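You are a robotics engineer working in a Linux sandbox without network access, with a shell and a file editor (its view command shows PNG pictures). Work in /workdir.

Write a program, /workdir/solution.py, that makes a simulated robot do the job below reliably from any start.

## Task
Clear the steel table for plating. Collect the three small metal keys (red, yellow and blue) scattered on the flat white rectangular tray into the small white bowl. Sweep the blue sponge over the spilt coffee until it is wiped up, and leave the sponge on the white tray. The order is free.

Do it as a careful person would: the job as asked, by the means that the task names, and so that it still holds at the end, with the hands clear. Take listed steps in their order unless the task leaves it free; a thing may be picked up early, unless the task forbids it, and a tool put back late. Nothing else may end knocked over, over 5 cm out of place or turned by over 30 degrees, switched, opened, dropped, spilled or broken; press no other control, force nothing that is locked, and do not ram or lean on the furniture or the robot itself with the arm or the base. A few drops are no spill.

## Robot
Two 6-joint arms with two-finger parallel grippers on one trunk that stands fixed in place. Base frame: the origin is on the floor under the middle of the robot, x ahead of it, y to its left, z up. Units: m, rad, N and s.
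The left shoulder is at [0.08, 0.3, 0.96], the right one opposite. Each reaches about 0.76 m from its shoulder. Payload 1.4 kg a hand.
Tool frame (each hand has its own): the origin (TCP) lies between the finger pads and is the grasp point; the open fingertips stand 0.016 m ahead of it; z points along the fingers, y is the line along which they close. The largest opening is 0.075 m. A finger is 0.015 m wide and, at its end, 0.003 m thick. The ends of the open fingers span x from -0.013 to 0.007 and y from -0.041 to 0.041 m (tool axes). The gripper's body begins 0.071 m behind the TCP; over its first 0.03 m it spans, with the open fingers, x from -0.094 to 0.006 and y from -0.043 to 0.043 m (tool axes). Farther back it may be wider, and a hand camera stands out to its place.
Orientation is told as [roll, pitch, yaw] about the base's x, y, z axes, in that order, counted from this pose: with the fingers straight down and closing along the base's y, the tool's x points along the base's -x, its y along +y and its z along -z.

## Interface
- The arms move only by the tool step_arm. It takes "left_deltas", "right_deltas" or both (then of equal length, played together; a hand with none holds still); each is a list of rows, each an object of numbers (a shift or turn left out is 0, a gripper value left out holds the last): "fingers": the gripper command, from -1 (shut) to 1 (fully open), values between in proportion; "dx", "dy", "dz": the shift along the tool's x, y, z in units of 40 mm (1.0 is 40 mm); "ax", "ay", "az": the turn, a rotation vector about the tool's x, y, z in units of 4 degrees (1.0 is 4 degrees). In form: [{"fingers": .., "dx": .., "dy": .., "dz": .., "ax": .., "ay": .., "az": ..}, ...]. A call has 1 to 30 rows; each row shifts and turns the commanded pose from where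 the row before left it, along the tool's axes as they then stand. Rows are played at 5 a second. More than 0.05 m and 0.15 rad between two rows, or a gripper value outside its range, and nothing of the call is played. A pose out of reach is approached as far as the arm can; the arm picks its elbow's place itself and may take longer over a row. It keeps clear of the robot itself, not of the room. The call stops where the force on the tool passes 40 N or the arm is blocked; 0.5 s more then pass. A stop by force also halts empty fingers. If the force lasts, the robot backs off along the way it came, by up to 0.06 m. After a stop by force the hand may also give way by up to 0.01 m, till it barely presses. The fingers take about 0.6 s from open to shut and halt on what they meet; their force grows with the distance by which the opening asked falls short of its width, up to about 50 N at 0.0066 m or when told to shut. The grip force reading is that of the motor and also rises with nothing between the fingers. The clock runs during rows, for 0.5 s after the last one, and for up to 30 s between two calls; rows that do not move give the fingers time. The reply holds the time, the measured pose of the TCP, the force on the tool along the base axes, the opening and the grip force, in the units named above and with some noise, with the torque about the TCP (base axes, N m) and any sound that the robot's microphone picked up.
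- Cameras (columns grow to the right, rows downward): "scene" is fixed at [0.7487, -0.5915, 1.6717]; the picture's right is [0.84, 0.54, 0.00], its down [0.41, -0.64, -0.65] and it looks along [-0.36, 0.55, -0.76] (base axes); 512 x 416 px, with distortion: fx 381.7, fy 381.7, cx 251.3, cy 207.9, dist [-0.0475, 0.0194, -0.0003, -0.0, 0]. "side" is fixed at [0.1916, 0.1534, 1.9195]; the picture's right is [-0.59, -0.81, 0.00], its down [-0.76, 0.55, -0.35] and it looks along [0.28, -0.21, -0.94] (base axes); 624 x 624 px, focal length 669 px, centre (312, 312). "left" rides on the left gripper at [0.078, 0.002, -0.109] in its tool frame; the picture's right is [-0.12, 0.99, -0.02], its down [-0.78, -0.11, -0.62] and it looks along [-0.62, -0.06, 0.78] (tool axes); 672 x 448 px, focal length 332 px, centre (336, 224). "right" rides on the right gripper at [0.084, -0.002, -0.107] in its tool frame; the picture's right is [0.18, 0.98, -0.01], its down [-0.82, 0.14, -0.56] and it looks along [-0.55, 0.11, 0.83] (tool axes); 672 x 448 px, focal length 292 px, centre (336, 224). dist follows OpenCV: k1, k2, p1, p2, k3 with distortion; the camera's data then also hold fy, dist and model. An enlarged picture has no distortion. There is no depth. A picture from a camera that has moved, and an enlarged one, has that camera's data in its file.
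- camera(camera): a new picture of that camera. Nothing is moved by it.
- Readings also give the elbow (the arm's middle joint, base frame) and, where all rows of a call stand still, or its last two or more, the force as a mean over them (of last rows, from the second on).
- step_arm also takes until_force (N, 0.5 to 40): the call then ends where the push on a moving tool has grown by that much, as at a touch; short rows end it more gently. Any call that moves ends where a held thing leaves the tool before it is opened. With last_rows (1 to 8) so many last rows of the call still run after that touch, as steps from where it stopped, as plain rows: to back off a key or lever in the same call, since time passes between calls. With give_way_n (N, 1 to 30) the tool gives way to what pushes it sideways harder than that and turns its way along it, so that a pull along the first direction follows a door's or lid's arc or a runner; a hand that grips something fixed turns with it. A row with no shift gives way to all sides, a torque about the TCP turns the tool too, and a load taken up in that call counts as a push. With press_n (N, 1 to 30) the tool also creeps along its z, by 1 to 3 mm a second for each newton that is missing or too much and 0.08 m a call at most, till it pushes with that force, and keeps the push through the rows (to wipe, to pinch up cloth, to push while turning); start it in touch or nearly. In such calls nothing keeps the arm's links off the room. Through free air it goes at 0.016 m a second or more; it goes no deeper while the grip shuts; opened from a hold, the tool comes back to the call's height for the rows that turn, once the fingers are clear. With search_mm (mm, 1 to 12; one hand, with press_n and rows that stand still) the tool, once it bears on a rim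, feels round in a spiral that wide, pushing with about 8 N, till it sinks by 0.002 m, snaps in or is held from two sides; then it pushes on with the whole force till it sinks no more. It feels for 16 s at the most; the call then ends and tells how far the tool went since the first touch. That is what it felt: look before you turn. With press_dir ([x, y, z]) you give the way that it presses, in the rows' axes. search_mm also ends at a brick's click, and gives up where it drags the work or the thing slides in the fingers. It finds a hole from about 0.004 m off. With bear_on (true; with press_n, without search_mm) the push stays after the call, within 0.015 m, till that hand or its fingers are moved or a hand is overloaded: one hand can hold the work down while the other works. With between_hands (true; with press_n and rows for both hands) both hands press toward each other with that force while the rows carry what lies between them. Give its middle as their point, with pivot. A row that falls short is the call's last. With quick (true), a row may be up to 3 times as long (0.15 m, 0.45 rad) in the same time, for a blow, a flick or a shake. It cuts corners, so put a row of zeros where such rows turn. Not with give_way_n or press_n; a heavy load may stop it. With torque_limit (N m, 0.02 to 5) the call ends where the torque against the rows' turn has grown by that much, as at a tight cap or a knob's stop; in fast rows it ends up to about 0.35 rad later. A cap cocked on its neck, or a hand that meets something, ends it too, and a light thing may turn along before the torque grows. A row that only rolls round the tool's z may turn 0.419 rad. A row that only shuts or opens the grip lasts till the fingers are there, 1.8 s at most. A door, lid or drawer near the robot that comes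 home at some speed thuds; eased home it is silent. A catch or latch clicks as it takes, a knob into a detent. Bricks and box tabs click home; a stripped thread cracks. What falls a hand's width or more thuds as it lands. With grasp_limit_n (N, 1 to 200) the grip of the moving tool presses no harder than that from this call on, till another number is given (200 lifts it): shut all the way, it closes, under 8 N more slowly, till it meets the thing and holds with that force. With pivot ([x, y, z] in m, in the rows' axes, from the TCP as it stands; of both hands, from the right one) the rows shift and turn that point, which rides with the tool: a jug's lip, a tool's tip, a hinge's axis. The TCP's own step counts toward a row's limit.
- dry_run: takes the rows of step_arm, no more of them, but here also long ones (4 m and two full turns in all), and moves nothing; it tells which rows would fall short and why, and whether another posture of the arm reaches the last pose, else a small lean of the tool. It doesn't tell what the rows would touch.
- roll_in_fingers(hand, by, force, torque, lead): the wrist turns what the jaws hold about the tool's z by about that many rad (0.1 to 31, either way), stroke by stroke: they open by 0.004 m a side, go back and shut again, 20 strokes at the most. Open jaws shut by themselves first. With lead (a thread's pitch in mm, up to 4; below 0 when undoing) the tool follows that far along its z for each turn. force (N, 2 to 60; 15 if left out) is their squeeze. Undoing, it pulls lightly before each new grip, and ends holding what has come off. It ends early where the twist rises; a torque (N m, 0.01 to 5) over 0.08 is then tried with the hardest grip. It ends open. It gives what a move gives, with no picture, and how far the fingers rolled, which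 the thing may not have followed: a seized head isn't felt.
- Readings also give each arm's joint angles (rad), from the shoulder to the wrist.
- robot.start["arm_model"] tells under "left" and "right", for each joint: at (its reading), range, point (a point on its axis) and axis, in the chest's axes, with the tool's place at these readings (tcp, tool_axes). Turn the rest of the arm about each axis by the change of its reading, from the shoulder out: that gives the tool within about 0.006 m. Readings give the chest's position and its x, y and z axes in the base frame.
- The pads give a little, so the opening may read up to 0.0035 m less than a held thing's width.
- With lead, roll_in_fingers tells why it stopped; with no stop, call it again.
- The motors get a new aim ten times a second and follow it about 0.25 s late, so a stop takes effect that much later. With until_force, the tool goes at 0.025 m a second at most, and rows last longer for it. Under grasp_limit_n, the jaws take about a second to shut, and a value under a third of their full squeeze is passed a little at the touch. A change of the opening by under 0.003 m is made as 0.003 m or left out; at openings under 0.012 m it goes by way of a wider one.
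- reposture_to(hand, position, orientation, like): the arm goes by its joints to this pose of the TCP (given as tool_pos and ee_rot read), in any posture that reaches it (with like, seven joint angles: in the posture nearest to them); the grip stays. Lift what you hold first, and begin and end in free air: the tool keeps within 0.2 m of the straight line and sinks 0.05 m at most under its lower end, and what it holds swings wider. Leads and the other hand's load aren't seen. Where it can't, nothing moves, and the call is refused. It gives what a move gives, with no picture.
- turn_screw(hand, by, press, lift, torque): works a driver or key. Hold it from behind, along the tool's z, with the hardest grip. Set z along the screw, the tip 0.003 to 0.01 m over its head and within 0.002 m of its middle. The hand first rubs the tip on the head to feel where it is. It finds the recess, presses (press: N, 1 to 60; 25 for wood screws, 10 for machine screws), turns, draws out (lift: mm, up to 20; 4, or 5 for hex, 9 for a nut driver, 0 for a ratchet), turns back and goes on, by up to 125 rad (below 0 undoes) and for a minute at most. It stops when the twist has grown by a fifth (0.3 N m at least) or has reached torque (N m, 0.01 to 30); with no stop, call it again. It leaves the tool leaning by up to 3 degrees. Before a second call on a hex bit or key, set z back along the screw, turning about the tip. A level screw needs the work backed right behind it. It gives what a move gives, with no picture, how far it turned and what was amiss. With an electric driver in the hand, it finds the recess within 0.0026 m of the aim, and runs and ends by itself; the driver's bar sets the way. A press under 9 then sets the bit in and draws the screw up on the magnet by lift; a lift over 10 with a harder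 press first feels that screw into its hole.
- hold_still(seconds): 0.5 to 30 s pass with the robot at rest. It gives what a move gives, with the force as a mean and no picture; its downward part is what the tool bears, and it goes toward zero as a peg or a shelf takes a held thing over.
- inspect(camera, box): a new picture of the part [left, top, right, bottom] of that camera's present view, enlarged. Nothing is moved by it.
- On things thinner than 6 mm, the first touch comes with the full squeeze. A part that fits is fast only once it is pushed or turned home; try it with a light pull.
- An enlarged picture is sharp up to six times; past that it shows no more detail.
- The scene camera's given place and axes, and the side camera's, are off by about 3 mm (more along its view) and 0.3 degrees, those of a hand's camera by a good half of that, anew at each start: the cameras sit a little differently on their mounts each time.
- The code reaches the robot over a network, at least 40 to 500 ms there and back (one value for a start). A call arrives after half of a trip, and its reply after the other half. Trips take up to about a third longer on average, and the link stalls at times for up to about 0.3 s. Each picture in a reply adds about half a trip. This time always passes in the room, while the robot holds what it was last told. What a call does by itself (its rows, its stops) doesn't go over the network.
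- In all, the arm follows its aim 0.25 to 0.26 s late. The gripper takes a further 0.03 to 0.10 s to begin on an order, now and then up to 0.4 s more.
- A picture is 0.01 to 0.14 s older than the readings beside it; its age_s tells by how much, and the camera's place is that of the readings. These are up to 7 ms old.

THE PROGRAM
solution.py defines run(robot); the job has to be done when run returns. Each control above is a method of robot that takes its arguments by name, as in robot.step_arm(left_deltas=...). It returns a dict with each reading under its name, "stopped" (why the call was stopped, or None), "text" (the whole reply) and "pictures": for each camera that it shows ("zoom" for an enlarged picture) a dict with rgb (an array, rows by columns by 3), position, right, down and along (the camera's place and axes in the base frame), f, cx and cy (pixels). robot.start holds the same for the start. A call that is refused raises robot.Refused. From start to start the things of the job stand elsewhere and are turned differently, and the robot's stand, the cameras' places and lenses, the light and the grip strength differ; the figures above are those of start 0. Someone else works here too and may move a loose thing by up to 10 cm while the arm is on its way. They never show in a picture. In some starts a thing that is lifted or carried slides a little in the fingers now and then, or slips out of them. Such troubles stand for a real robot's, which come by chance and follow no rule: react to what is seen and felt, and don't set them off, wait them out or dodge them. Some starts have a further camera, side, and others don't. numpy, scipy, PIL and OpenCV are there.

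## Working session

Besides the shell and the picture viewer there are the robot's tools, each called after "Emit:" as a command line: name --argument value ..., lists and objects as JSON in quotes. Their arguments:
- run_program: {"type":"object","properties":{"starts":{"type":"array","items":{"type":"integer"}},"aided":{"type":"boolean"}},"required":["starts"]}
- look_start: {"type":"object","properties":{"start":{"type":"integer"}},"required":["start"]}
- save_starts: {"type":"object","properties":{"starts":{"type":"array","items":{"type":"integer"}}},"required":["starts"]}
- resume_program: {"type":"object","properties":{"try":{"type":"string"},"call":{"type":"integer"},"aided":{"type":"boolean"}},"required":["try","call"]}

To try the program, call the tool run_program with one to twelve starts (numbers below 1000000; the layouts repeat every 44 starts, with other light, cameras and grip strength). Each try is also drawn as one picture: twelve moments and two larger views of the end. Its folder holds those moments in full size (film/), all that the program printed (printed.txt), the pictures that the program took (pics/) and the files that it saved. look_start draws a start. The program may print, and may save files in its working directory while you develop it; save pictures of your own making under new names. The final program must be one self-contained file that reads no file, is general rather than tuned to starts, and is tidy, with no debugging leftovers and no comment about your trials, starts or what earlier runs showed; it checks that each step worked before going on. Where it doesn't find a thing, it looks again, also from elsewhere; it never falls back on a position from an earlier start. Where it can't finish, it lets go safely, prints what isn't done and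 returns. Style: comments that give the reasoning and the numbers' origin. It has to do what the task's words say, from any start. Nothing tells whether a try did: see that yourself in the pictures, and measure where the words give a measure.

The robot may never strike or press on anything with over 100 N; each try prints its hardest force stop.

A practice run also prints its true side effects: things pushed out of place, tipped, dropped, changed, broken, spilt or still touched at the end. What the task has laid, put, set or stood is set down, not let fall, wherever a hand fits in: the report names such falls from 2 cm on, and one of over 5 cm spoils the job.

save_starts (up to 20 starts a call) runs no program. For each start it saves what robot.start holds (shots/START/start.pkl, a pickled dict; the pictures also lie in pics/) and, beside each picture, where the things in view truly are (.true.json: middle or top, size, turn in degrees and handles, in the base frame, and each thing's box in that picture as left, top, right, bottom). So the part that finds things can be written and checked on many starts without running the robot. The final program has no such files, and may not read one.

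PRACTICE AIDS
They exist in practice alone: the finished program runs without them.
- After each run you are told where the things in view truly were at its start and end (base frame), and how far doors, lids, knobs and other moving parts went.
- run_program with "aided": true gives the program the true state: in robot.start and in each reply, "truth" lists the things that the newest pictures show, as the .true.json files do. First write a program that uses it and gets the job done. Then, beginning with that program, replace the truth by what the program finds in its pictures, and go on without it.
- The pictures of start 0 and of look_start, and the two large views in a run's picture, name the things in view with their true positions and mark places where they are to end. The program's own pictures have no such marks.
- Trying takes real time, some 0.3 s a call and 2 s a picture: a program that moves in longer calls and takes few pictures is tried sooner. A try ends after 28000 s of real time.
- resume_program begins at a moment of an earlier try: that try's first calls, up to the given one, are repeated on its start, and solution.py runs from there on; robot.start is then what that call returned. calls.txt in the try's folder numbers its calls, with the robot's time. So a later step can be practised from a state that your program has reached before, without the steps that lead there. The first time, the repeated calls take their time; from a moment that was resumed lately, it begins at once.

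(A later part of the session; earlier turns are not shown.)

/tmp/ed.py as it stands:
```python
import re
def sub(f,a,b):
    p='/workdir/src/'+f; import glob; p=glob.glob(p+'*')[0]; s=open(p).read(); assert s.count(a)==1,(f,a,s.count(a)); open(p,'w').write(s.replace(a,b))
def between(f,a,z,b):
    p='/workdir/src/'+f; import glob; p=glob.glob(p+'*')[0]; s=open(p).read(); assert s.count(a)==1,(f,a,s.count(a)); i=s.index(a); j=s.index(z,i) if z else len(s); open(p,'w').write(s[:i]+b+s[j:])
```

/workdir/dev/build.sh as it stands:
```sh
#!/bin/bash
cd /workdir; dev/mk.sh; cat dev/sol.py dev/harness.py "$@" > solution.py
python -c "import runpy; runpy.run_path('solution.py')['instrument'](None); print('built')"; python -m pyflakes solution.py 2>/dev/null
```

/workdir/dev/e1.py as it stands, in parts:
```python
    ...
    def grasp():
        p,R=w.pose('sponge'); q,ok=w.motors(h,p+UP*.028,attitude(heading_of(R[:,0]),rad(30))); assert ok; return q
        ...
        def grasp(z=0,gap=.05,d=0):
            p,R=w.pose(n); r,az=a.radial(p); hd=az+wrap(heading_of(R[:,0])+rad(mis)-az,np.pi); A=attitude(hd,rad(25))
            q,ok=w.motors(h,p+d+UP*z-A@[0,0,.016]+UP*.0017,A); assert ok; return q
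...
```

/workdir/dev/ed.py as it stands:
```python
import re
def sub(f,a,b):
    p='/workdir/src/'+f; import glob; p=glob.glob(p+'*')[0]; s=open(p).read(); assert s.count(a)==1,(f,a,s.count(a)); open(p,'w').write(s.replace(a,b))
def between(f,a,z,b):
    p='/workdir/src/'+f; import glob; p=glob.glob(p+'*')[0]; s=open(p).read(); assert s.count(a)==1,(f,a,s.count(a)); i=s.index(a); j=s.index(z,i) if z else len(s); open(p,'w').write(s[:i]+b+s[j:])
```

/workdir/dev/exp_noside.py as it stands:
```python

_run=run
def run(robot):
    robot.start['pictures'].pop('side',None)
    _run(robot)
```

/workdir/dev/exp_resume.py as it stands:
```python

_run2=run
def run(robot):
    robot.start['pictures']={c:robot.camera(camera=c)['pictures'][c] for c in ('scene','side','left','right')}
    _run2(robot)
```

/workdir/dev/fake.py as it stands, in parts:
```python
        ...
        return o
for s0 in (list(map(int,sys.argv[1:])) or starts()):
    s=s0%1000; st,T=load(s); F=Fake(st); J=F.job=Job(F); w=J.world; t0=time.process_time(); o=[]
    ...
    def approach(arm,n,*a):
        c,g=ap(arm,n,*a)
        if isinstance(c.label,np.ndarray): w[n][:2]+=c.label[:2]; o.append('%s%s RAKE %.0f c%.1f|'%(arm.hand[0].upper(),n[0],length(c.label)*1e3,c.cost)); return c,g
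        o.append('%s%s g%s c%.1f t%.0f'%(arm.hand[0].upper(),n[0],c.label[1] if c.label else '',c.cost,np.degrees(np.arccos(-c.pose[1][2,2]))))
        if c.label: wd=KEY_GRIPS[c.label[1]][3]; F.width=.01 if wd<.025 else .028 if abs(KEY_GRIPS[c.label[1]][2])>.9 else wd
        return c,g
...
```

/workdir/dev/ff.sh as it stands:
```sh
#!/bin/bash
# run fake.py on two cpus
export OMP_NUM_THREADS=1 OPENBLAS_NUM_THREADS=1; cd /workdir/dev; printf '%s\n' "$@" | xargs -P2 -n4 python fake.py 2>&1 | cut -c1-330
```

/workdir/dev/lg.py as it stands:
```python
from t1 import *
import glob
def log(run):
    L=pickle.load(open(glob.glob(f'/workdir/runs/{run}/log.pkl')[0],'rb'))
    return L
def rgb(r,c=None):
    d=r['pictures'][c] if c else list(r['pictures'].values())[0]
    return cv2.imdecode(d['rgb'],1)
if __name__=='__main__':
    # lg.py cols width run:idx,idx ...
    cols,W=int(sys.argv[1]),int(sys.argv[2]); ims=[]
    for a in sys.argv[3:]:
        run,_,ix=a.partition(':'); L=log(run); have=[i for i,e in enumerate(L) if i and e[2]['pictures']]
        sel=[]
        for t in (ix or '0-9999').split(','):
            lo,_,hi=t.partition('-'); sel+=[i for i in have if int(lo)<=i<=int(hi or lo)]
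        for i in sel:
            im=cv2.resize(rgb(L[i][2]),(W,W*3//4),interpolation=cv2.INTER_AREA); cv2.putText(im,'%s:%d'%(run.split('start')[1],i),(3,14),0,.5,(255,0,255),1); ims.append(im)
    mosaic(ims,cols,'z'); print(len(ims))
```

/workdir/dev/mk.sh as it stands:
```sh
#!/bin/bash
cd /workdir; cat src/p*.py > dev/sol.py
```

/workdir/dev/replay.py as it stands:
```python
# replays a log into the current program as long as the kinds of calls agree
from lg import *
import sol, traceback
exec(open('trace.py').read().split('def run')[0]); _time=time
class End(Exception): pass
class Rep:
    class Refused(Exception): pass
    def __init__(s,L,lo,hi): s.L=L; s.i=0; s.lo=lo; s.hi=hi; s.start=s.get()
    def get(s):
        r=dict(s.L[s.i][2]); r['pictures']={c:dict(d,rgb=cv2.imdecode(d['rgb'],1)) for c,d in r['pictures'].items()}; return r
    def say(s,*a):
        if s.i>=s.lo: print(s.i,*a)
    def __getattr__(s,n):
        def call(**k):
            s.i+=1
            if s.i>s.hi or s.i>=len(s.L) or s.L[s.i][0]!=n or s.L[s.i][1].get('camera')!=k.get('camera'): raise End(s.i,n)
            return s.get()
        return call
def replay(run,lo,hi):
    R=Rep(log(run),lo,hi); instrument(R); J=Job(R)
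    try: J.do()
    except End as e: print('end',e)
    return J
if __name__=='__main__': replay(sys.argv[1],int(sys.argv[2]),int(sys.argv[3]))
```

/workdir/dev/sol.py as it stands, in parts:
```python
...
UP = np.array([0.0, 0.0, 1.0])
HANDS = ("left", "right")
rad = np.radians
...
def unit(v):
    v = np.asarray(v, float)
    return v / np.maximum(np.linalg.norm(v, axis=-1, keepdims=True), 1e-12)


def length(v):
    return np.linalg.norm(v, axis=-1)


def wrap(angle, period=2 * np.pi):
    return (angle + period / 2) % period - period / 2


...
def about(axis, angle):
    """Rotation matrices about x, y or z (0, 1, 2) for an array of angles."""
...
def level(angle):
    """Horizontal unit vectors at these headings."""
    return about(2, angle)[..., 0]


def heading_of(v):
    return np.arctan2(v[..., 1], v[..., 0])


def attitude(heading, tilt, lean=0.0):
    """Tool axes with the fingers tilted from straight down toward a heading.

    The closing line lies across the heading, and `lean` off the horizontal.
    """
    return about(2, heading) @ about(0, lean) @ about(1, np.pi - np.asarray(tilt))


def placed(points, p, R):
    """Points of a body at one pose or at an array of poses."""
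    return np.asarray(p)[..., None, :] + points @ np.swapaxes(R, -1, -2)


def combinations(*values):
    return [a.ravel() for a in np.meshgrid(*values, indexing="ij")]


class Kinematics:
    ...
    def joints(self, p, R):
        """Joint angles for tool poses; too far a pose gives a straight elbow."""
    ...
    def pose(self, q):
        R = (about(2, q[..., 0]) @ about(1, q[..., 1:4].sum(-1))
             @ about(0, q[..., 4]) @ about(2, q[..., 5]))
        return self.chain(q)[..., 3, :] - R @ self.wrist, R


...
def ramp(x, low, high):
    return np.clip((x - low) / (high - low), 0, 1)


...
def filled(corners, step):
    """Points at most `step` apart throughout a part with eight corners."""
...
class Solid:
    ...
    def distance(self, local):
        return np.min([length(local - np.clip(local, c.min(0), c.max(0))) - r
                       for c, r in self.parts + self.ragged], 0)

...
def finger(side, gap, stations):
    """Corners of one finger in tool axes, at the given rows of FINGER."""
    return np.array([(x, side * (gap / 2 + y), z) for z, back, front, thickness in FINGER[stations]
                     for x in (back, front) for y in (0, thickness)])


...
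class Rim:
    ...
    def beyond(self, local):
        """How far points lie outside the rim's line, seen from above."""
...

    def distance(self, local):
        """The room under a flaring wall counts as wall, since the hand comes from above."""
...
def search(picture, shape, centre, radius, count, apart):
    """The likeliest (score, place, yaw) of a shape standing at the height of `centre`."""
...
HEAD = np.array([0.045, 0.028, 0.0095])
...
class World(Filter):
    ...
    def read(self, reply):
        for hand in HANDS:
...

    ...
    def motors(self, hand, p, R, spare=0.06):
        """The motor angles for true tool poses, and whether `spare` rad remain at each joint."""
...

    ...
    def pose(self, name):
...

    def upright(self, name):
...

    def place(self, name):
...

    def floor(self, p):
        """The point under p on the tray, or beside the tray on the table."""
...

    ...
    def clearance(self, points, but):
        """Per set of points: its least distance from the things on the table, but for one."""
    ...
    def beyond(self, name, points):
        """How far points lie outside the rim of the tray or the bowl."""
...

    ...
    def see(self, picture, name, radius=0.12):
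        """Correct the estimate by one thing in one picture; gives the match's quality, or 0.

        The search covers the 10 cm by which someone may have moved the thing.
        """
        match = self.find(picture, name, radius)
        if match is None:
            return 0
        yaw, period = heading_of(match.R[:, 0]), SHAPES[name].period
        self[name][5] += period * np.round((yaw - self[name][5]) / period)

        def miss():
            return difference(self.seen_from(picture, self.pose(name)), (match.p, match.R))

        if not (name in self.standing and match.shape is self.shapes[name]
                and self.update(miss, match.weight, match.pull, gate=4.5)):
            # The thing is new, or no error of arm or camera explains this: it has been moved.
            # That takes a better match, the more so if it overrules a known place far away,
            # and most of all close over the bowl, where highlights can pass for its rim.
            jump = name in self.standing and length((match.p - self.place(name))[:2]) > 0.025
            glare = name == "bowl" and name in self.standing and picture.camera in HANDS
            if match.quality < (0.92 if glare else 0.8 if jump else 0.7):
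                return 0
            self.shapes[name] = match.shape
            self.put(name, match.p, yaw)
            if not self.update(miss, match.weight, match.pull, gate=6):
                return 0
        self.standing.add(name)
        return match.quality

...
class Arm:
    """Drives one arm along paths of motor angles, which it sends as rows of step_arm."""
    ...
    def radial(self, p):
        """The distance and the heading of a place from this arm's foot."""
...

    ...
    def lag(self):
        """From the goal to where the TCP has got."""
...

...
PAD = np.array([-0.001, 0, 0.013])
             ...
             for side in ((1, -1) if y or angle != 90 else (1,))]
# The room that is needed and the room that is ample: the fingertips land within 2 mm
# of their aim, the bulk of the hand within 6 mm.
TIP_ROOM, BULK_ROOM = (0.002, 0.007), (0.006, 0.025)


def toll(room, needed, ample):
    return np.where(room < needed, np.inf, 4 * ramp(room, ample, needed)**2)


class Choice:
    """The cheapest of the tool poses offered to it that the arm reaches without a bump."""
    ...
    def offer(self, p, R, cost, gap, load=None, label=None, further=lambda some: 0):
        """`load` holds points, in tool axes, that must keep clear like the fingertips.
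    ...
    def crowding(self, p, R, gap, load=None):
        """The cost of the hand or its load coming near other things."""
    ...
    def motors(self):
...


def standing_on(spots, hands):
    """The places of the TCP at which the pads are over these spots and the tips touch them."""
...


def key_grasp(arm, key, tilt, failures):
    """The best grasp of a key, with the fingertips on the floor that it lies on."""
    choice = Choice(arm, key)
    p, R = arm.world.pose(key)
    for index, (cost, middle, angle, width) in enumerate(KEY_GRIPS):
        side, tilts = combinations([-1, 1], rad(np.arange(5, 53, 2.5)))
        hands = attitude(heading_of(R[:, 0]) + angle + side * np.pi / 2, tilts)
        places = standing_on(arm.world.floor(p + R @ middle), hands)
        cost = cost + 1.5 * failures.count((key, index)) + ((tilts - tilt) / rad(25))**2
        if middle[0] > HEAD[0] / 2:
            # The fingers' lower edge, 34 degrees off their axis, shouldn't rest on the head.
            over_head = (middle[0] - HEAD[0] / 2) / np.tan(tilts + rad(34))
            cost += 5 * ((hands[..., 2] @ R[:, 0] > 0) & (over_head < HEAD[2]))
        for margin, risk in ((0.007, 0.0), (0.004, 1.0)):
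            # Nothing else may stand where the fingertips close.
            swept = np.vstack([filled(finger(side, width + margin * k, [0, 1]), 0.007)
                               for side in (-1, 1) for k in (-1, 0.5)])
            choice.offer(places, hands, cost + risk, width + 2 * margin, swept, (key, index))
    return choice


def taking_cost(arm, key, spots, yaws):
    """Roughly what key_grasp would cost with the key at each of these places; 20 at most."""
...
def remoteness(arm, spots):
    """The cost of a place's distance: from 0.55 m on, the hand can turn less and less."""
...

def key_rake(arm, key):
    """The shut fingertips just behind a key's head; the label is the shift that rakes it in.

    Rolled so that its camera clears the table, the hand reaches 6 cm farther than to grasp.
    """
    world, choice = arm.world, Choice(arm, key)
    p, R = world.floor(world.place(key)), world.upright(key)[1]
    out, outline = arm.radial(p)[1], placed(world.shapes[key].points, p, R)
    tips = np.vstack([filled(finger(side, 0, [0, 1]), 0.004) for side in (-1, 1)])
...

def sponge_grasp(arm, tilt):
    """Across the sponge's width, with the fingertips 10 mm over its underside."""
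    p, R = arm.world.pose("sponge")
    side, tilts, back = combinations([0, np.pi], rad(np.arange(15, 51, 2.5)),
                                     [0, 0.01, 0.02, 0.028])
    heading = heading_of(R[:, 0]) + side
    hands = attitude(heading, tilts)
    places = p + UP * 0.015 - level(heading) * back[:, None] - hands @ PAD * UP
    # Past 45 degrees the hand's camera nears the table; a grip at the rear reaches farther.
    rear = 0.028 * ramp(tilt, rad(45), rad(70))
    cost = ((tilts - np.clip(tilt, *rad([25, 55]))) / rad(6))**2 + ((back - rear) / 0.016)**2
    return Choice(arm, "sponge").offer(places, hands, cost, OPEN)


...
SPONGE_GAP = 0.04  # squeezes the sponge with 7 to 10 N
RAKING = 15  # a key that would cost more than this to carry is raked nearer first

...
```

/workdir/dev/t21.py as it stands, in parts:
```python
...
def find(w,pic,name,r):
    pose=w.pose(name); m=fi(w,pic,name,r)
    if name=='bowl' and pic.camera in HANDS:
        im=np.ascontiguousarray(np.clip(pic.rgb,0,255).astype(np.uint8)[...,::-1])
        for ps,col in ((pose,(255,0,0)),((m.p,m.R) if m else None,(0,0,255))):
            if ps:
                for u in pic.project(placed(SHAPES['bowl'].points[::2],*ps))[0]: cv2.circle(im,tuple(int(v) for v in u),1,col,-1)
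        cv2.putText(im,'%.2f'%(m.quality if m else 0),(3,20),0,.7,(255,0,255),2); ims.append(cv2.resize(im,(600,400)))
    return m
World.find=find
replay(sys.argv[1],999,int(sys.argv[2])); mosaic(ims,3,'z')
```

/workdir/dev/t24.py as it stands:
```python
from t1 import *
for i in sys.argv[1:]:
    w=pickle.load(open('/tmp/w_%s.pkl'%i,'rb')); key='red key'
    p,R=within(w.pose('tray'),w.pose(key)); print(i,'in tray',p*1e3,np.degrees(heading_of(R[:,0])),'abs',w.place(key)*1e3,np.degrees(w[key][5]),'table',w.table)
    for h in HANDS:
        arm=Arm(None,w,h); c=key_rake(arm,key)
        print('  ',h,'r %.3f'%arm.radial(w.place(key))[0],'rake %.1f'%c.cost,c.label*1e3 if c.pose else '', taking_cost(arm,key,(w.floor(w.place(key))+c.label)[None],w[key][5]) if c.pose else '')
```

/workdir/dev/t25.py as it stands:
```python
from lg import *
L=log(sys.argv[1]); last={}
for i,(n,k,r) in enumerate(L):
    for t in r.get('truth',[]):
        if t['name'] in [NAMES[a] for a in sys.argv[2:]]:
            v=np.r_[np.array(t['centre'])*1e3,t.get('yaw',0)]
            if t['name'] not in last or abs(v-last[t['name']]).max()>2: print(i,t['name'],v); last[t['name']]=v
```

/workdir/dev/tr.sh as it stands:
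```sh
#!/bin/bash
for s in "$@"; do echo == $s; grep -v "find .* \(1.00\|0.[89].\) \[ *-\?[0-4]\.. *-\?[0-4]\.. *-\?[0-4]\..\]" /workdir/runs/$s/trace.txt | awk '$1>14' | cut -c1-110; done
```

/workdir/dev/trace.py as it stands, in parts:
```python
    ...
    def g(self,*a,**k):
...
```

```bash
cd /workdir/dev && export PYTHONPATH=.:$PYTHONPATH; python - <<'EOF'
from ed import *
between('p6','def key_rake(arm, key):','def sponge_grasp','''def key_pushes(arm, key):
    """Per direction, the push that leaves a key best placed: its cost, point and shift.

    Pushed at its head the key slides; pushed at its light blade it swings round the head.
    """
    world, steps = arm.world, np.arange(1, 11)
    p, yaw = world.floor(world.place(key)), world[key][5]
    pushes = []
    for askew in rad([0, -20, 20, -40, 40, -60, 60, -90, 90, -135, 135, 180]):
        shifts = -np.outer(0.01 * steps, level(arm.radial(p)[1] + askew))
        # It is enough that the sloping fingers hook over the upper half of the head's edge.
        pushes.append((abs(askew), p + 0.004 * UP, shifts, p + shifts, yaw + 0 * steps))
    for yaws in (yaw + rad(10) * steps, yaw - rad(10) * steps):
        shifts = 0.048 * (level(yaws) - level(yaw))
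        pushes.append((1.0, p + 0.048 * level(yaw), shifts, p + 0 * shifts, yaws))
    for cost, point, shifts, spots, yaws in pushes:
        room = world.clearance(placed(world.shapes[key].points, spots, about(2, yaws)), key)
        costs = (0.4 * steps + toll(room, 0.001, 0.02) + remoteness(arm, spots)
                 + taking_cost(arm, key, spots, yaws))
        # The key may have to come clear of a neighbour first, but it can't pass through one.
        costs[np.cumsum((room < 0.001) & (length(shifts) > HEAD[1])) > 0] = np.inf
        yield cost + 0.3 * costs.min(), point, shifts[costs.argmin()]


def key_rake(arm, key):
    """The shut fingertips just behind a key; the label is the shift that rakes it into reach.

    Rolled so that its camera clears the table, the hand reaches 6 cm farther than to grasp.
    """
    world, choice = arm.world, Choice(arm, key)
    p, R = world.floor(world.place(key)), world.upright(key)[1]
    tips = np.vstack([filled(finger(side, 0, [0, 1]), 0.004) for side in (-1, 1)])
    behind, heading, tilt, roll = combinations(np.arange(0.012, 0.043, 0.003), rad([-15, 0, 15]),
                                               rad(np.r_[10, 18, 26:63:3]), rad([-85, 0, 85]))
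    hands = attitude(arm.radial(p)[1] + heading, tilt) @ about(2, roll)
    for cost, point, shift in key_pushes(arm, key):
        if cost >= choice.cost:
            continue
        spots = point - np.outer(behind, unit(shift))
        places = standing_on(spots, hands)
        apart = world.shapes[key].distance((placed(tips, places, hands) - p) @ R).min(1)
        fits = (apart > 0) & (apart < 0.005) & world.motors(arm.hand, places + shift, hands)[1]
        # Fingers that begin beyond the rim would rake in the tray as well.
        fits &= world.beyond("tray", spots) * world.beyond("tray", point + shift) > 0
        cost = cost + (tilt / rad(40))**2 + 2 * ramp(apart, 0.003, 0)
        choice.offer(places, hands, np.where(fits, cost, np.inf), 0.0, label=shift,
                     further=lambda some: choice.crowding(places[some] + shift, hands[some], 0.0))
    return choice


''')
sub('p7','is raked nearer first','is raked nearer or turned first')
s=open('t24.py').read()
s=s.replace("taking_cost(arm,key,(w.floor(w.place(key))+c.label)[None],w[key][5]) if c.pose else ''","[(round(k,1),(sh*1e3).round()[:2].tolist()) for k,pt,sh in key_pushes(arm,key)][-2:]")
open('t24.py','w').write(s)
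EOF
./mk.sh; python t24.py 84 97 110 124
```

```text
84 in tray [ -6.7 -96.7   4.0] 84.67279095030855 abs [683.2 -44.1 886.8] 101.4174937051032 table 0.8828123754233784
   left r 0.712 rake 15.0 [8.3 0.9 0.0] [(np.float64(12.2), [-8.0, -2.0]), (np.float64(12.4), [8.0, 1.0])]
   right r 0.674 rake 6.8 [-60.0  -2.4  -0.0] [(np.float64(10.4), [-8.0, -2.0]), (np.float64(10.6), [8.0, 1.0])]
97 in tray [-51.7 -95.0   4.6] 87.23068671331478 abs [650.4 -55.9 889.0] 104.06168508609716 table 0.8849892140240424
   left r 0.690 rake 13.0 [8.3 1.3 0.0] [(np.float64(10.9), [-8.0, -3.0]), (np.float64(11.0), [8.0, 1.0])]
   right r 0.639 rake 6.0 [ 58.2 -34.9   0.0] [(np.float64(9.0), [-8.0, -3.0]), (np.float64(3.9), [58.0, -35.0])]
110 in tray [-71.0 -97.0   4.4] 85.4378186073095 abs [632.0 -63.6 889.9] 102.34890129649935 table 0.8858804028886302
   left r 0.678 rake 12.9 [-8.0 -2.5  0.0] [(np.float64(10.6), [-8.0, -2.0]), (np.float64(10.8), [8.0, 1.0])]
   right r 0.619 rake 10.4 [8.3 1.1 0.0] [(np.float64(8.7), [-8.0, -2.0]), (np.float64(8.8), [8.0, 1.0])]
124 in tray [-66.4 -96.1   4.0] 89.88306253410308 abs [643.1 -59.3 890.7] 108.0812712162891 table 0.8866846353452299
   left r 0.685 rake 13.4 [-7.7 -3.3  0.0] [(np.float64(10.9), [-8.0, -3.0]), (np.float64(10.9), [8.0, 2.0])]
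   right r 0.631 rake 6.7 [ 60.5 -30.7   0.0] [(np.float64(9.0), [-8.0, -3.0]), (np.float64(4.3), [61.0, -31.0])]
```

```bash
cd /workdir/dev && export PYTHONPATH=.:$PYTHONPATH; python - <<'EOF'
from ed import *
sub('p6','''        room = world.clearance(placed(world.shapes[key].points, spots, about(2, yaws)), key)
''','''        room = world.clearance(placed(outline, spots, about(2, yaws)), key)
''')
sub('p6','''    for cost, point, shifts, spots, yaws in pushes:
''','''    outline = 0.9 * world.shapes[key].points  # a corner that only grazes slides along
    for cost, point, shifts, spots, yaws in pushes:
''')
EOF
./mk.sh; python t24.py 84 97 110 124 | grep right; cd ..;  dev/build.sh dev/trace.py dev/exp_noside.py dev/exp_resume.py
```

```text
   right r 0.674 rake 6.7 [-60.0  -2.4  -0.0] [(np.float64(10.2), [-8.0, -2.0]), (np.float64(10.3), [8.0, 1.0])]
   right r 0.639 rake 6.0 [ 58.2 -34.9   0.0] [(np.float64(8.8), [-8.0, -3.0]), (np.float64(3.8), [58.0, -35.0])]
   right r 0.619 rake 10.2 [8.3 1.1 0.0] [(np.float64(8.5), [-8.0, -2.0]), (np.float64(8.6), [8.0, 1.0])]
   right r 0.631 rake 6.5 [ 60.5 -30.7   0.0] [(np.float64(8.7), [-8.0, -3.0]), (np.float64(4.1), [61.0, -31.0])]
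built
```

Emit:
resume_program --try "031_start263" --call 110 --aided true

```text
start 263: the program ran to its end; ended at 630 s after 173 calls; force stops 0; side effects: none; picture: runs/033_start263/film.png
truly, at the start (base frame, m): van key middle [0.694, -0.033, 0.893], turned 12.0 degrees; soup bowl middle [0.797, -0.209, 0.913], turned 121.0 degrees; gas key middle [0.623, -0.013, 0.893], turned 35.0 degrees; gate key middle [0.639, 0.074, 0.893], turned -148.0 degrees; blue sponge middle [0.501, 0.295, 0.902]; flat white tray middle [0.675, 0.043, 0.89], turned 17.0 degrees; spoon middle [0.56, -0.226, 0.715], turned -85.0 degrees; plating table left drawer middle [0.59, -0.228, 0.746], slid to 0.0274 (shut 0.0, open 0.4); dinner plate middle [0.717, -0.522, 0.893], turned -27.0 degrees; dinner plate middle [0.717, -0.522, 0.9], turned -27.0 degrees; dinner plate middle [0.717, -0.522, 0.906], turned -27.0 degrees; dinner plate middle [0.717, -0.522, 0.913], turned -27.0 degrees; dinner plate middle [0.717, -0.522, 0.919], turned -27.0 degrees; dinner plate middle [0.717, -0.522, 0.925], turned -27.0 degrees; onion middle [0.34, 0.583, 0.549], turned -127.0 degrees
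truly, at the end (base frame, m): van key middle [0.7, -0.065, 0.893], turned -48.0 degrees; soup bowl middle [0.798, -0.21, 0.913], turned 119.0 degrees; gas key middle [0.796, -0.202, 0.901], turned 17.0 degrees; gate key middle [0.807, -0.221, 0.907], turned -77.0 degrees; blue sponge middle [0.68, 0.075, 0.906]; flat white tray middle [0.703, 0.04, 0.89], turned 19.0 degrees; spoon middle [0.56, -0.226, 0.715], turned -85.0 degrees; plating table left drawer middle [0.59, -0.228, 0.746], slid to 0.0274 (shut 0.0, open 0.4)
truly, parts that move: plating table left drawer slides from 0 (shut) to 400 (open) mm: 27.4 at the start, 27.4 to 27.4 on the way, 27.4 at the end
Not done: the red key is not in the bowl.
```

```bash
cd /workdir/dev && export PYTHONPATH=.:$PYTHONPATH; ./tr.sh 033_start263 | sed -n '/rake_key/,/coffee/p' | grep -v "set_gap" | head -50;  python t25.py 033_start263 'red key' tray | head -20
```

```text
50 rake_key cpu 69
53    find right red key 0.94 [15.1  2.8 19.0]
55    find right red key 1.00 [-5.0  0.8 -1.2]
55    find right tray 0.61 [-1.2 -0.2  0.5]
59   settled r r 0.615 tilt 32 lag [-1.3  0.6 -0.6] low 21.4 gap 0.0 F 43
59 approach right red key cost 10.3 [0.0 0.0 0.0] 0.0
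60   touch -0.5 r r 0.616 tilt 32 lag [-0.3  0.7  2.5] low 3.5 gap 0.0 F 43
64    put tray [681.7  50.0 883.7] MOVED 4
65    find scene red key 0.99 [ 6.7  2.0 -0.2]
65    put red key [644.8 -61.8 887.8] MOVED 7
65 rake_key cpu 80
70    find right tray -- 
72   settled r r 0.630 tilt 38 lag [-0.9  0.1  4.1] low 25.9 gap 0.0 F 43
72 approach right red key cost 6.1 [ 0.1 -0.0  0.0] 0.0
74   touch -0.5 r r 0.632 tilt 39 lag [ 0.3  1.0 10.2] low 3.5 gap 0.0 F 43
79    find scene red key 0.91 [16.8 -5.5 -0.0]
79    put red key [661.6 -68.0 888.5] MOVED 18
79 rake_key cpu 87
84    find right red key 0.66 [10.1 -5.0  0.1]
84    find right tray -- 
84    find right bowl -- 
89   settled r r 0.673 tilt 39 lag [ -6.9  -2.6 -14.7] low 6.1 gap 0.0 F 43
89 approach right red key cost 12.2 [ 0.0 -0.0  0.0] 0.0
90   touch -0.3 r r 0.683 tilt 42 lag [1.2 2.2 2.7] low 2.9 gap 0.0 F 43
94    find scene tray 0.99 [18.3 -6.3  0.1]
94    put tray [700.8  41.6 882.1] MOVED 19
95    find scene red key 0.99 [21.2 -6.9 -0.2]
95    put red key [683.4 -76.2 886.3] MOVED 22
100    find left sponge 1.00 [12.6 -0.6 -0.4]
102 coffee [618.8 290.7 882.5] 62.88
0 van key [636.0 -48.0 893.0  12.0]
0 flat white tray [681.0  46.0 890.0  17.0]
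61 van key [645.0 -46.0 893.0   5.0]
61 flat white tray [684.0  47.0 890.0  17.0]
75 van key [679.0 -57.0 893.0 -49.0]
90 van key [689.0 -54.0 893.0 -49.0]
90 flat white tray [693.0  50.0 890.0  19.0]
91 van key [700.0 -64.0 893.0 -48.0]
91 flat white tray [703.0  40.0 890.0  19.0]
```

```bash
cd /workdir/dev && cat mc.py; grep -l MOVED ../runs/0*/trace.txt | wc -l; python - <<'EOF'
import glob,re
# how often did the other person move something? (put ... MOVED >=35 without a rake just before)
n=0
for f in sorted(glob.glob('/workdir/runs/0*/trace.txt')):
    L=open(f).read().split('\n'); n+=1
    for i,l in enumerate(L):
        m=re.search(r'put (.*?) \[.*MOVED (\d+)',l)
        if m and int(m[2])>=35 and not any('] 0.0' in x for x in L[max(0,i-12):i]): print(f.split('/')[3],l.strip()[:70])
print(n)
EOF
```

```text
# dropped key near its place with any yaw: which ways does the planner have?
from t1 import *
import sol
class F:
    class Refused(Exception): pass
out=[]
for s in map(int,sys.argv[2:]):
    st,T=load(s); F.start=st; J=Job(F); w=J.world
    w.reset('table',true(T,'tray')[0][2],[.001])
    for n in ['tray','bowl','sponge']: w.put(n,*true(T,n)); w.standing.add(n)
    rng=np.random.default_rng(s); o=''
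    for k in range(9):
        n=KEYS[k%3]; p,a=true(T,n); p=p+level(a)*.018
        while 1:
            b=a+rng.normal()*.9; q=p+np.r_[rng.normal(size=2)*.02,0]-level(b)*.018
            if w.beyond('tray',placed(SHAPES[n].points,q,about(2,b))).max()<-.003: break
        w.put(n,q,b); w.standing.add(n)
        c=min([c for arm in J.arms.values() for c,_ in J.ways_to_carry(arm,n)],default=np.inf)
        r=min(key_rake(arm,n).cost for arm in J.arms.values()) if c>RAKING else 0
        o+=' %.0f'%c+('/R%.0f'%r if r else ''); w.standing.discard(n); out.append((s,n,w[n].copy(),c,r))
    print(s,o,flush=True)
pickle.dump(out,open(sys.argv[1],'wb'))
65
008_start0 17    put blue key [ 458.2 -154.6  882.3] MOVED 94
008_start26 77    put red key [702.1 -16.8 881.4] MOVED 86
008_start6 30    put bowl [577.5 -87.9 886.4] MOVED 93
012_start52 127    put yellow key [669.9   6.9 873.3] MOVED 43
012_start60 162    put red key [637.4  -7.2 878.0] MOVED 47
012_start70 67    put yellow key [630.5  39.4 888.0] MOVED 40
012_start71 30    put blue key [626.2 159.0 882.7] MOVED 61
013_start71 62    put blue key [618.8 153.6 883.2] MOVED 60
015_start48 39    put blue key [ 589.9 -101.6  874.6] MOVED 60
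015_start48 122    put bowl [ 484.5 -311.9  871.3] MOVED 47
015_start58 286    put sponge [753.0 134.7 872.9] MOVED 164
016_start54 31    put blue key [530.7  64.6 880.0] MOVED 63
016_start56 93    put yellow key [ 512.1 -108.4  881.0] MOVED 41
016_start58 28    put bowl [ 615.4 -274.1  876.0] MOVED 75
016_start63 28    put bowl [ 625.2 -381.1  870.1] MOVED 66
017_start51 17    put bowl [ 579.7 -229.9  875.0] MOVED 89
018_start72 37    put red key [470.2 -36.0 879.6] MOVED 52
030_start281 69    put tray [593.9 -75.4 887.7] MOVED 44
030_start281 72    put tray [613.3 -36.4 887.5] MOVED 43
031_start290 124    put red key [682.8 -63.9 871.5] MOVED 55
88
```

```bash
cd /workdir/dev && export PYTHONPATH=.:$PYTHONPATH; awk '$1>=60 && $1<=78' ../runs/030_start281/trace.txt | cut -c1-100; sed -i "s/name=='bowl' and pic.camera in HANDS/name==sys.argv[3] and pic.camera in HANDS/; s/SHAPES\['bowl'\]/SHAPES[name]/; s/\[...,::-1\])/)/; s/mosaic(ims,3/mosaic(ims[-3:],3/" t21.py; cp sol.py /tmp/sol_new.py; cat /tmp/src_v7/p*.py > sol.py; python t21.py 030_start281 72 tray; cp /tmp/sol_new.py sol.py
```

```text
60    find left yellow key 0.99 [ 4.1 -2.9 -8.6]
60    find left tray 1.00 [-1.1  1.0  1.0]
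62    find left yellow key 0.97 [ 4.5  0.1 -0.4]
62    find left tray 0.95 [-1.0  1.1  0.4]
64   settled l r 0.619 tilt 45 lag [ 0.8  0.1 -0.8] low 21.2 gap 52.2 F 0
64 approach left yellow key cost 2.2 ('yellow key', 6) 0.052
65   touch 1.8 l r 0.622 tilt 46 lag [ 4.1 -0.8  4.8] low 5.9 gap 52.2 F 0
66   set_gap l r 0.624 tilt 46 lag [ 1.2 -0.7  0.3] low 4.2 gap 26.6 F 50
67 set_on_tray cpu 29
69    find left tray 0.80 [-18.3 -40.0   0.4]
69    put tray [593.9 -75.4 887.7] MOVED 44
71    find left tray 0.76 [19.6 36.9  0.5]
72    find scene tray 1.00 [19.4 38.4  0.1]
72    put tray [613.3 -36.4 887.5] MOVED 43
74    find left tray 0.77 [ 5.6 -3.2 -0.0]
76   touch 0.3 l r 0.631 tilt 46 lag [-0.6 -0.7  3.3] low 4.6 gap 26.6 F 50
77   set_gap l r 0.632 tilt 46 lag [-0.1 -0.3  0.1] low 4.7 gap 38.5 F 0
77    put yellow key [569.5 -84.7 892.4] 
end (73, 'step_arm')
```

View /workdir/view/z.png

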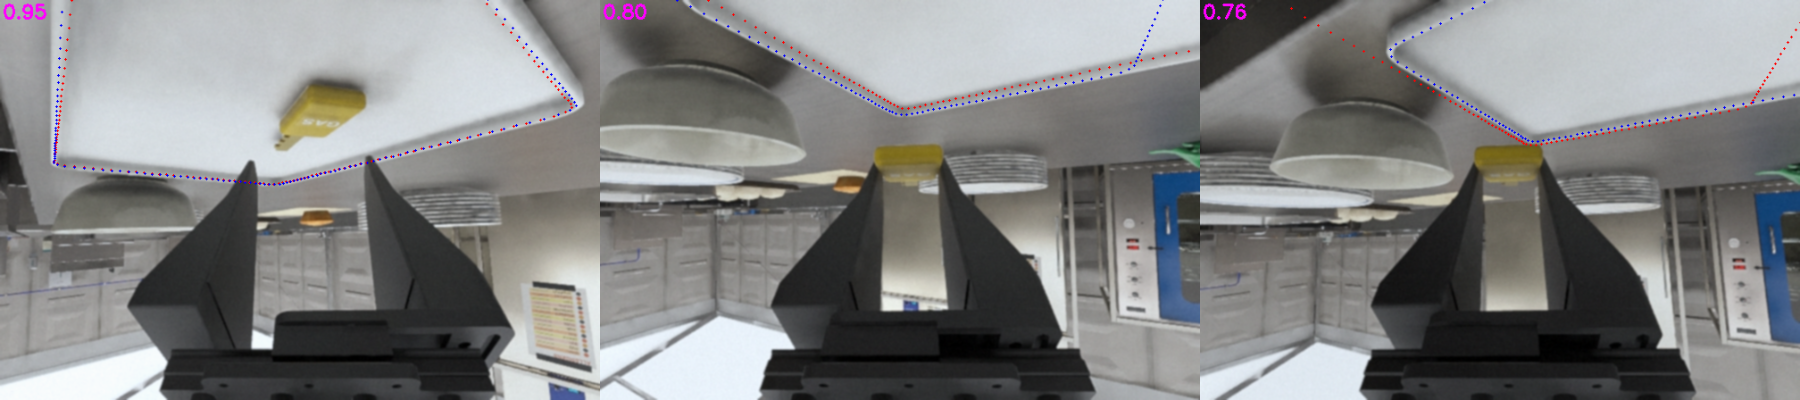

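```bash
cd /workdir/dev && export PYTHONPATH=.:$PYTHONPATH; python - <<'EOF'
from ed import *
between('p3','''            # That takes a better match, the more so''','''                return 0
            self.shapes[name] = match.shape''','''            # That takes a better match, the more so if it overrules a known place far away.
            known = name in self.standing
            jump = known and length((match.p - self.place(name))[:2]) > 0.025
            # Close up, a tray's corner fits in two ways and highlights pass for a bowl's rim.
            doubtful = picture.camera in HANDS and {"tray": jump, "bowl": known}.get(name)
            if match.quality < (0.92 if doubtful else 0.8 if jump else 0.7):
''')
between('p6','def key_pushes(arm, key):','    outline = 0.9 *','''def key_pushes(arm, key):
    """Per direction, the push that leaves a key best placed: its cost, point and shift."""
    world, ways = arm.world, np.arange(0.01, 0.101, 0.01)
    p, yaw = world.floor(world.place(key)), world[key][5]
    pushes = []
    for askew in rad([0, -20, 20, -40, 40, -60, 60, -90, 90, -135, 135, 180]):
        shifts = -np.outer(ways, level(arm.radial(p)[1] + askew))
        # It is enough that the sloping fingers hook over the upper half of the head's edge.
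        pushes.append((abs(askew), p + 0.004 * UP, shifts, p + shifts, yaw + 0 * ways))
    blade = p + 0.048 * level(yaw)
    for across in rad([-110, -90, -70, 70, 90, 110]):
        # Pushed at its blade, a key swings into line like a trailer; 63 mm long, as measured.
        shifts = np.outer(ways, level(yaw + across))
        yaws = yaw + across - 2 * np.arctan(np.tan(across / 2) * np.exp(-ways / 0.063))
        pushes.append((1.0, blade, shifts, blade + shifts - 0.048 * level(yaws), yaws))
''')
sub('p6','costs = (0.4 * steps + toll','costs = (ways / 0.025 + toll')
sub('p6','''# The room that is needed and the room that is ample: the fingertips land within 2 mm
# of their aim, the bulk of the hand within 6 mm.
TIP_ROOM, BULK_ROOM = (0.002, 0.007), (0.006, 0.025)


def toll(room, needed, ample):
    return np.where(room < needed, np.inf, 4 * ramp(room, ample, needed)**2)
''','''# The room that is needed, the room that is ample, and the cost of the tightest fit. The
# fingertips land within 2 mm of their aim and may graze; the bulk of the hand, 6 mm, may not.
TIP_ROOM, BULK_ROOM = (0.0, 0.007, 8), (0.006, 0.025, 4)


def toll(room, needed, ample, most=4):
    return np.where(room < needed, np.inf, most * ramp(room, ample, needed)**2)
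''')
sub('p6','((0.007, 0.0), (0.004, 1.0))','((0.007, 0.0), (0.004, 1.0), (0.0025, 4.0))')
s=open('t24.py').read()
s=s.replace("print('  ',h,","g=key_grasp(arm,key,rad(40),[]); print('  ',h,'grasp %.1f'%g.cost,g.label,g.gap,")
open('t24.py','w').write(s)
EOF
./mk.sh; python t24.py 84 97 110 124 | grep right
```

```text
   right grasp inf None None r 0.674 rake 6.7 [-60.0  -2.4  -0.0] [(np.float64(4.7), [-69.0, -14.0]), (np.float64(10.3), [-9.0, -5.0])]
   right grasp 10.9 ('red key', 19) 0.053 r 0.639 rake 5.9 [-29.8   3.1   0.0] [(np.float64(5.7), [-29.0, -7.0]), (np.float64(6.1), [-25.0, -17.0])]
   right grasp 16.5 ('red key', 19) 0.049999999999999996 r 0.619 rake 5.2 [25.3 16.1  0.0] [(np.float64(8.3), [-10.0, -2.0]), (np.float64(5.5), [-17.0, -11.0])]
   right grasp 15.9 ('red key', 19) 0.049999999999999996 r 0.631 rake 5.8 [23.6 18.5  0.0] [(np.float64(8.6), [-10.0, -3.0]), (np.float64(6.5), [-16.0, -12.0])]
```

```bash
cd /workdir; dev/build.sh dev/trace.py dev/exp_noside.py dev/exp_resume.py
```

```text
built
```

Emit:
resume_program --try "031_start263" --call 110 --aided true

```text
start 263: the program ran to its end; ended at 596 s after 163 calls; force stops 0; side effects: none; picture: runs/034_start263/film.png
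truly, at the start (base frame, m): van key middle [0.694, -0.033, 0.893], turned 12.0 degrees; soup bowl middle [0.797, -0.209, 0.913], turned 121.0 degrees; gas key middle [0.623, -0.013, 0.893], turned 35.0 degrees; gate key middle [0.639, 0.074, 0.893], turned -148.0 degrees; blue sponge middle [0.501, 0.295, 0.902]; flat white tray middle [0.675, 0.043, 0.89], turned 17.0 degrees; spoon middle [0.56, -0.226, 0.715], turned -85.0 degrees; plating table left drawer middle [0.59, -0.228, 0.746], slid to 0.0274 (shut 0.0, open 0.4); dinner plate middle [0.717, -0.522, 0.893], turned -27.0 degrees; dinner plate middle [0.717, -0.522, 0.9], turned -27.0 degrees; dinner plate middle [0.717, -0.522, 0.906], turned -27.0 degrees; dinner plate middle [0.717, -0.522, 0.913], turned -27.0 degrees; dinner plate middle [0.717, -0.522, 0.919], turned -27.0 degrees; dinner plate middle [0.717, -0.522, 0.925], turned -27.0 degrees; onion middle [0.34, 0.583, 0.549], turned -127.0 degrees
truly, at the end (base frame, m): van key middle [0.78, -0.212, 0.918], turned 2.0 degrees; soup bowl middle [0.797, -0.211, 0.913], turned 121.0 degrees; gas key middle [0.795, -0.203, 0.901], turned 18.0 degrees; gate key middle [0.807, -0.22, 0.91], turned -76.0 degrees; blue sponge middle [0.666, 0.086, 0.906]; flat white tray middle [0.687, 0.049, 0.89], turned 17.0 degrees; spoon middle [0.56, -0.226, 0.715], turned -85.0 degrees; plating table left drawer middle [0.59, -0.228, 0.746], slid to 0.0274 (shut 0.0, open 0.4)
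truly, parts that move: plating table left drawer slides from 0 (shut) to 400 (open) mm: 27.4 at the start, 27.4 to 27.4 on the way, 27.4 at the end
Setback: a finger came down on the sponge. Done.
```

```bash
cd /workdir/dev && export PYTHONPATH=.:$PYTHONPATH; ./tr.sh 034_start263 | sed -n '/approach/,/coffee/p' | grep -v "find" | head -40;  python t25.py 034_start263 'red key' tray | head -20
```

```text
58 approach right red key cost 5.9 [0.0 0.0 0.0] 0.0
60   touch 0.4 r r 0.614 tilt 39 lag [ 0.8  1.6 12.1] low 4.5 gap 0.0 F 43
75   settled r r 0.619 tilt 38 lag [ -7.2  -3.8 -10.5] low 11.3 gap 50.0 F 0
75 approach right red key cost 16.8 ('red key', 20) 0.049999999999999996
77   touch 2.6 r r 0.629 tilt 41 lag [ 0.7  2.8 11.2] low 7.0 gap 50.0 F 0
78   set_gap r r 0.631 tilt 42 lag [1.4 1.4 1.0] low 4.6 gap 43.8 F 55
79 put_in_bowl cpu 83
84   settled r r 0.715 tilt 63 lag [-1.3 -3.0 -6.2] low 7.3 gap 43.8 F 55
85   set_gap r r 0.715 tilt 64 lag [ 0.3 -1.4 -1.8] low 3.7 gap 55.6 F 0
85    put red key [ 773.8 -228.0  922.0] 
87   in_bowl red key right False
88   in_bowl red key scene True
91    put tray [677.2  58.6 884.8] MOVED 7
96 coffee [613.3 299.0 883.9] 62.04
105 approach left sponge cost 1.1 None 0.075
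107   settled l r 0.436 tilt 47 lag [5.6 1.9 8.1] low 17.7 gap 75.0 F 0
107 PRINT Setback: a finger came down on the sponge.
107 clear_hands cpu 85
109    put sponge [484.3 299.0 883.3] MOVED 9
117   settled l r 0.423 tilt 45 lag [-1.0  0.4 -1.5] low 41.8 gap 75.0 F 0
117 approach left sponge cost 1.1 None 0.075
118   settled l r 0.425 tilt 45 lag [ 0.5  0.6 -0.4] low 8.9 gap 75.0 F 0
119   set_gap l r 0.427 tilt 46 lag [3.2 0.8 1.2] low 0.8 gap 39.0 F 12
120 scrub cpu 86
141 set_on_tray cpu 86
145   touch 1.5 l r 0.635 tilt 46 lag [2.2 1.7 4.5] low 4.5 gap 38.8 F 11
146   set_gap l r 0.634 tilt 46 lag [-1.4  1.4 -1.9] low 2.8 gap 74.8 F 0
146    put sponge [659.0  94.6 886.1] 
148    put sponge [665.2  95.1 887.1] 
154 coffee_left 0.0
0 van key [636.0 -48.0 893.0  12.0]
0 flat white tray [681.0  46.0 890.0  17.0]
76 van key [645.0 -44.0 893.0  10.0]
76 flat white tray [685.0  48.0 890.0  17.0]
78 van key [649.0 -42.0 893.0  10.0]
79 van key [640.0 -46.0 909.0  10.0]
80 van key [ 777.0 -208.0 1030.0    5.0]
82 van key [ 777.0 -211.0 1026.0    5.0]
83 van key [ 777.0 -212.0  947.0    5.0]
84 van key [ 778.0 -212.0  934.0    5.0]
85 van key [ 780.0 -212.0  918.0    3.0]
```

```bash
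cd /workdir/dev && export PYTHONPATH=.:$PYTHONPATH; cat > t26.py <<'EOF'
from replay import *
st=Arm.settle
def settle(a,*x,**k):
    go=a.go
    def show(): print('   err mrad',(a.goal-a.world.joints[a.hand])*1e3,'trim',a.trim*1e3,'lag',a.lag()*1e3)
    def g(*q,**kk): go(*q,**kk); show()
    if not x: print(a.robot.i,a.hand); show(); a.go=g
    st(a,*x,**k); a.go=go
Arm.settle=settle
replay(sys.argv[1],999,int(sys.argv[2]))
EOF
python t26.py 034_start263 76; grep -h -B1 "approach" ../runs/0{18,28,30,31}_*/trace.txt | grep settled | sed 's/.*lag \[\(.*\)\] low.*/\1/' | python -c "
import sys,numpy as np; a=np.loadtxt(sys.stdin); print(len(a),'z<-5:',(a[:,2]<-5).sum(),'z>5:',(a[:,2]>5).sum(),'xy>1.6',(np.hypot(a[:,0],a[:,1])>1.6).sum()); print(a[(abs(a[:,2])>5)|(np.hypot(a[:,0],a[:,1])>1.6)])"
```

```text
56 right
   err mrad [ 10.5  -6.1 -14.3   2.0   9.8  -2.9] trim [0.0 0.0 0.0 0.0 0.0 0.0] lag [-0.4 -5.7 -9.3]
   err mrad [-0.8 -3.9 -9.5  2.7  1.0 -4.0] trim [ 10.5  -6.1 -14.3   2.0   9.8  -2.9] lag [-1.9 -0.4 -5.7]
   err mrad [-0.1  2.6 -2.5  1.8  3.2 -0.2] trim [  9.7  -9.9 -23.8   4.7  10.9  -6.9] lag [-0.3  0.5  0.6]
71 right
   err mrad [  9.5  57.9 -89.2  39.5   4.9  -5.5] trim [0.0 0.0 0.0 0.0 0.0 0.0] lag [-1.6 -5.9  6.6]
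   err mrad [ -0.2  15.7 -42.9  -0.7   0.6  -2.4] trim [  9.5  40.0 -40.0  39.5   4.9  -5.5] lag [-6.0 -2.3 -6.1]
   err mrad [ -0.8  15.6 -58.6   2.9   0.3  -3.6] trim [  9.3  40.0 -40.0  38.7   5.5  -8.0] lag [ -8.0  -2.7 -11.4]
   err mrad [  0.0  15.4 -61.4   9.0   1.1  -4.1] trim [  8.5  40.0 -40.0  40.0   5.8 -11.5] lag [ -7.0  -2.7 -11.8]
   err mrad [  1.2  17.6 -60.1   5.1   2.4   4.9] trim [  8.5  40.0 -40.0  40.0   7.0 -15.6] lag [ -7.2  -3.8 -10.5]
end (77, 'step_arm')
122 z<-5: 2 z>5: 2 xy>1.6 2
[[ 1.   1.3 -8.7]
 [-0.1 -0.1 -8.5]
 [ 0.2  0.3  7.2]
 [ 1.4  1.6  7.6]]
```

```bash
cd /workdir/dev && export PYTHONPATH=.:$PYTHONPATH; python - <<'EOF'
s=open('fake.py').read()
s=s.replace("w[n][:2]+=c.label[:2]; o.append('%s%s RAKE","push(w,n,c); o.append('%s%s RAKE")
s=s.replace("for s0 in (list","""def push(w,n,c):
    p,yaw=w.place(n),w[n][5]; tip=c.pose[0]+c.pose[1]@PAD; b=p+.048*level(yaw); u=unit(c.label)
    if abs(np.cross(u,tip-b)[2])<abs(np.cross(u,tip-p)[2])-.02:
        a=wrap(heading_of(u)-yaw); y=yaw+a-2*np.arctan(np.tan(a/2)*np.exp(-length(c.label)/.063)); w[n][:2]=(b+c.label-.048*level(y))[:2]; w[n][5]=y; o.append('(blade)')
    else: w[n][:2]+=c.label[:2]
for s0 in (list""")
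open('fake.py','w').write(s)
EOF
time ./ff.sh 131 43 26 27 226 37 41 1 290 246 6 8 16 4 12 19
```

```text
226 Rr g19 c4.7 t40 >B 8,44,s18| Lb g4 c1.1 t43 >T 13| Rb g6 c3.4 t45 >B 8,45,s0| Ry RAKE 50 c6.7| Ry g9 c3.3 t43 >B 8,42,s17| Ls g c2.3 t45 >T 21| 234s+29
37 Rr g13 c3.8 t43 >B 0,44,s8| Ly g8 c2.0 t38 >T 22| Ry g6 c2.5 t45 >B 0,40,s0| Rb RAKE 50 c6.6| Rb g9 c2.6 t43 >B 8,42,s17| Ls g c0.6 t40 >T 23| 240s+21
41 Rb g7 c2.9 t40 >B 8,28,s20| Ly g0 c0.6 t35 >T 14| Ry g2 c2.1 t40 >B 0,35,s15| (blade) Lr RAKE 90 c5.1| Rr g10 c5.8 t45 >B 0,42,s15| Ls g c0.4 t35 >T 27| 238s+22
1 Ry g1 c2.1 t30 >B 8,44,s25| Rb g5 c1.6 t40 >B 0,45,s10| Rr g13 c3.6 t43 >B 16,47,s13| Ls g c2.0 t45 >T 28| 185s+15
131 Ry g10 c3.2 t43 >B 24,55,s24| Lb g4 c1.0 t40 >T 12| Rb g10 c3.0 t43 >B 16,66,s22| Rr RAKE 60 c8.1| Rr g12 c3.6 t40 >B 16,69,s24| Ls g c0.8 t45 >T 24| 244s+29
43 Ry g13 c4.2 t43 >B 16,50,s16| Lb g0 c0.8 t35 >T 23| Rb g9 c3.5 t43 >B 8,45,s21| Lr g6 c2.8 t45 >T 23| Rr g9 c2.8 t40 >B 8,52,s23| Ls g c0.4 t28 >T 25| 247s+36
26 Rb g1 c1.5 t45 >B 8,44,s16| Ry g5 c2.8 t45 >B 8,45,s19| Lr g2 c1.4 t43 >T 22| Rr g6 c1.5 t40 >B 8,52,s15| Ls g c1.9 t45 >T 22| 215s+15
27 Rr g13 c4.7 t45 >B 0,44,s0| Lb g0 c0.7 t38 >T 17| Rb g19 c5.6 t43 >B 8,35,s15| Ly RAKE 70 c4.8| Ry g9 c4.1 t45 >B 8,42,s5| Ls g c0.4 t35 >T 26| 242s+42
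290 Rb g1 c1.5 t43 >B 8,44,s19| Ry g11 c2.9 t43 >B 8,51,s13| Lr g2 c1.4 t43 >T 22| Rr g4 c1.3 t43 >B 8,52,s12| Ls g c1.9 t45 >T 22| 212s+16
246 Rb g0 c0.6 t38 >B 0,38,s17| Ry g1 c0.9 t40 >B 8,35,s10| Lr g0 c0.6 t38 >T 25| Rr g0 c0.9 t40 >B 0,42,s5| Ls g c0.6 t40 >T 22| 214s+11
6 Lr g0 c0.8 t38 >B 8,44,s24| Lb g0 c0.6 t35 >B 0,51,s20| Ly g10 c2.4 t40 >B 16,52,s18| Ls g c0.4 t30 >T 26| 181s+41
8 Lr g4 c1.9 t38 >B 8,44,s20| Lb g0 c0.6 t35 >B 0,45,s15| Ly g10 c2.8 t43 >B 0,47,s15| Ls g c0.4 t35 >T 27| 182s+15
16 Ry g10 c2.7 t38 >B 8,38,s17| Rb g12 c4.3 t43 >B 8,40,s15| Rr g15 c5.9 t45 >B 8,42,s5| Ls g c1.0 t43 >T 24| 174s+11
4 Ry g0 c0.7 t15 >B 0,28,s0| Rb g5 c1.4 t20 >B 0,35,s5| Rr g5 c1.4 t28 >B 0,42,s2| Ls g c0.4 t35 >T 33| 182s+18
12 Ry g0 c0.7 t18 >B 0,28,s8| Rr g3 c1.0 t25 >B 0,35,s5| Rb g5 c1.6 t35 >B 0,42,s0| Ls g c0.6 t40 >T 33| 181s+19
19 Ry g0 c0.7 t30 >B 8,28,s5| Rr g0 c0.9 t30 >B 8,35,s0| Rb g6 c1.6 t38 >B 0,42,s8| Ls g c1.3 t43 >T 28| 195s+6
real	3m16.974s
user	5m44.363s
sys	0m4.245s
```

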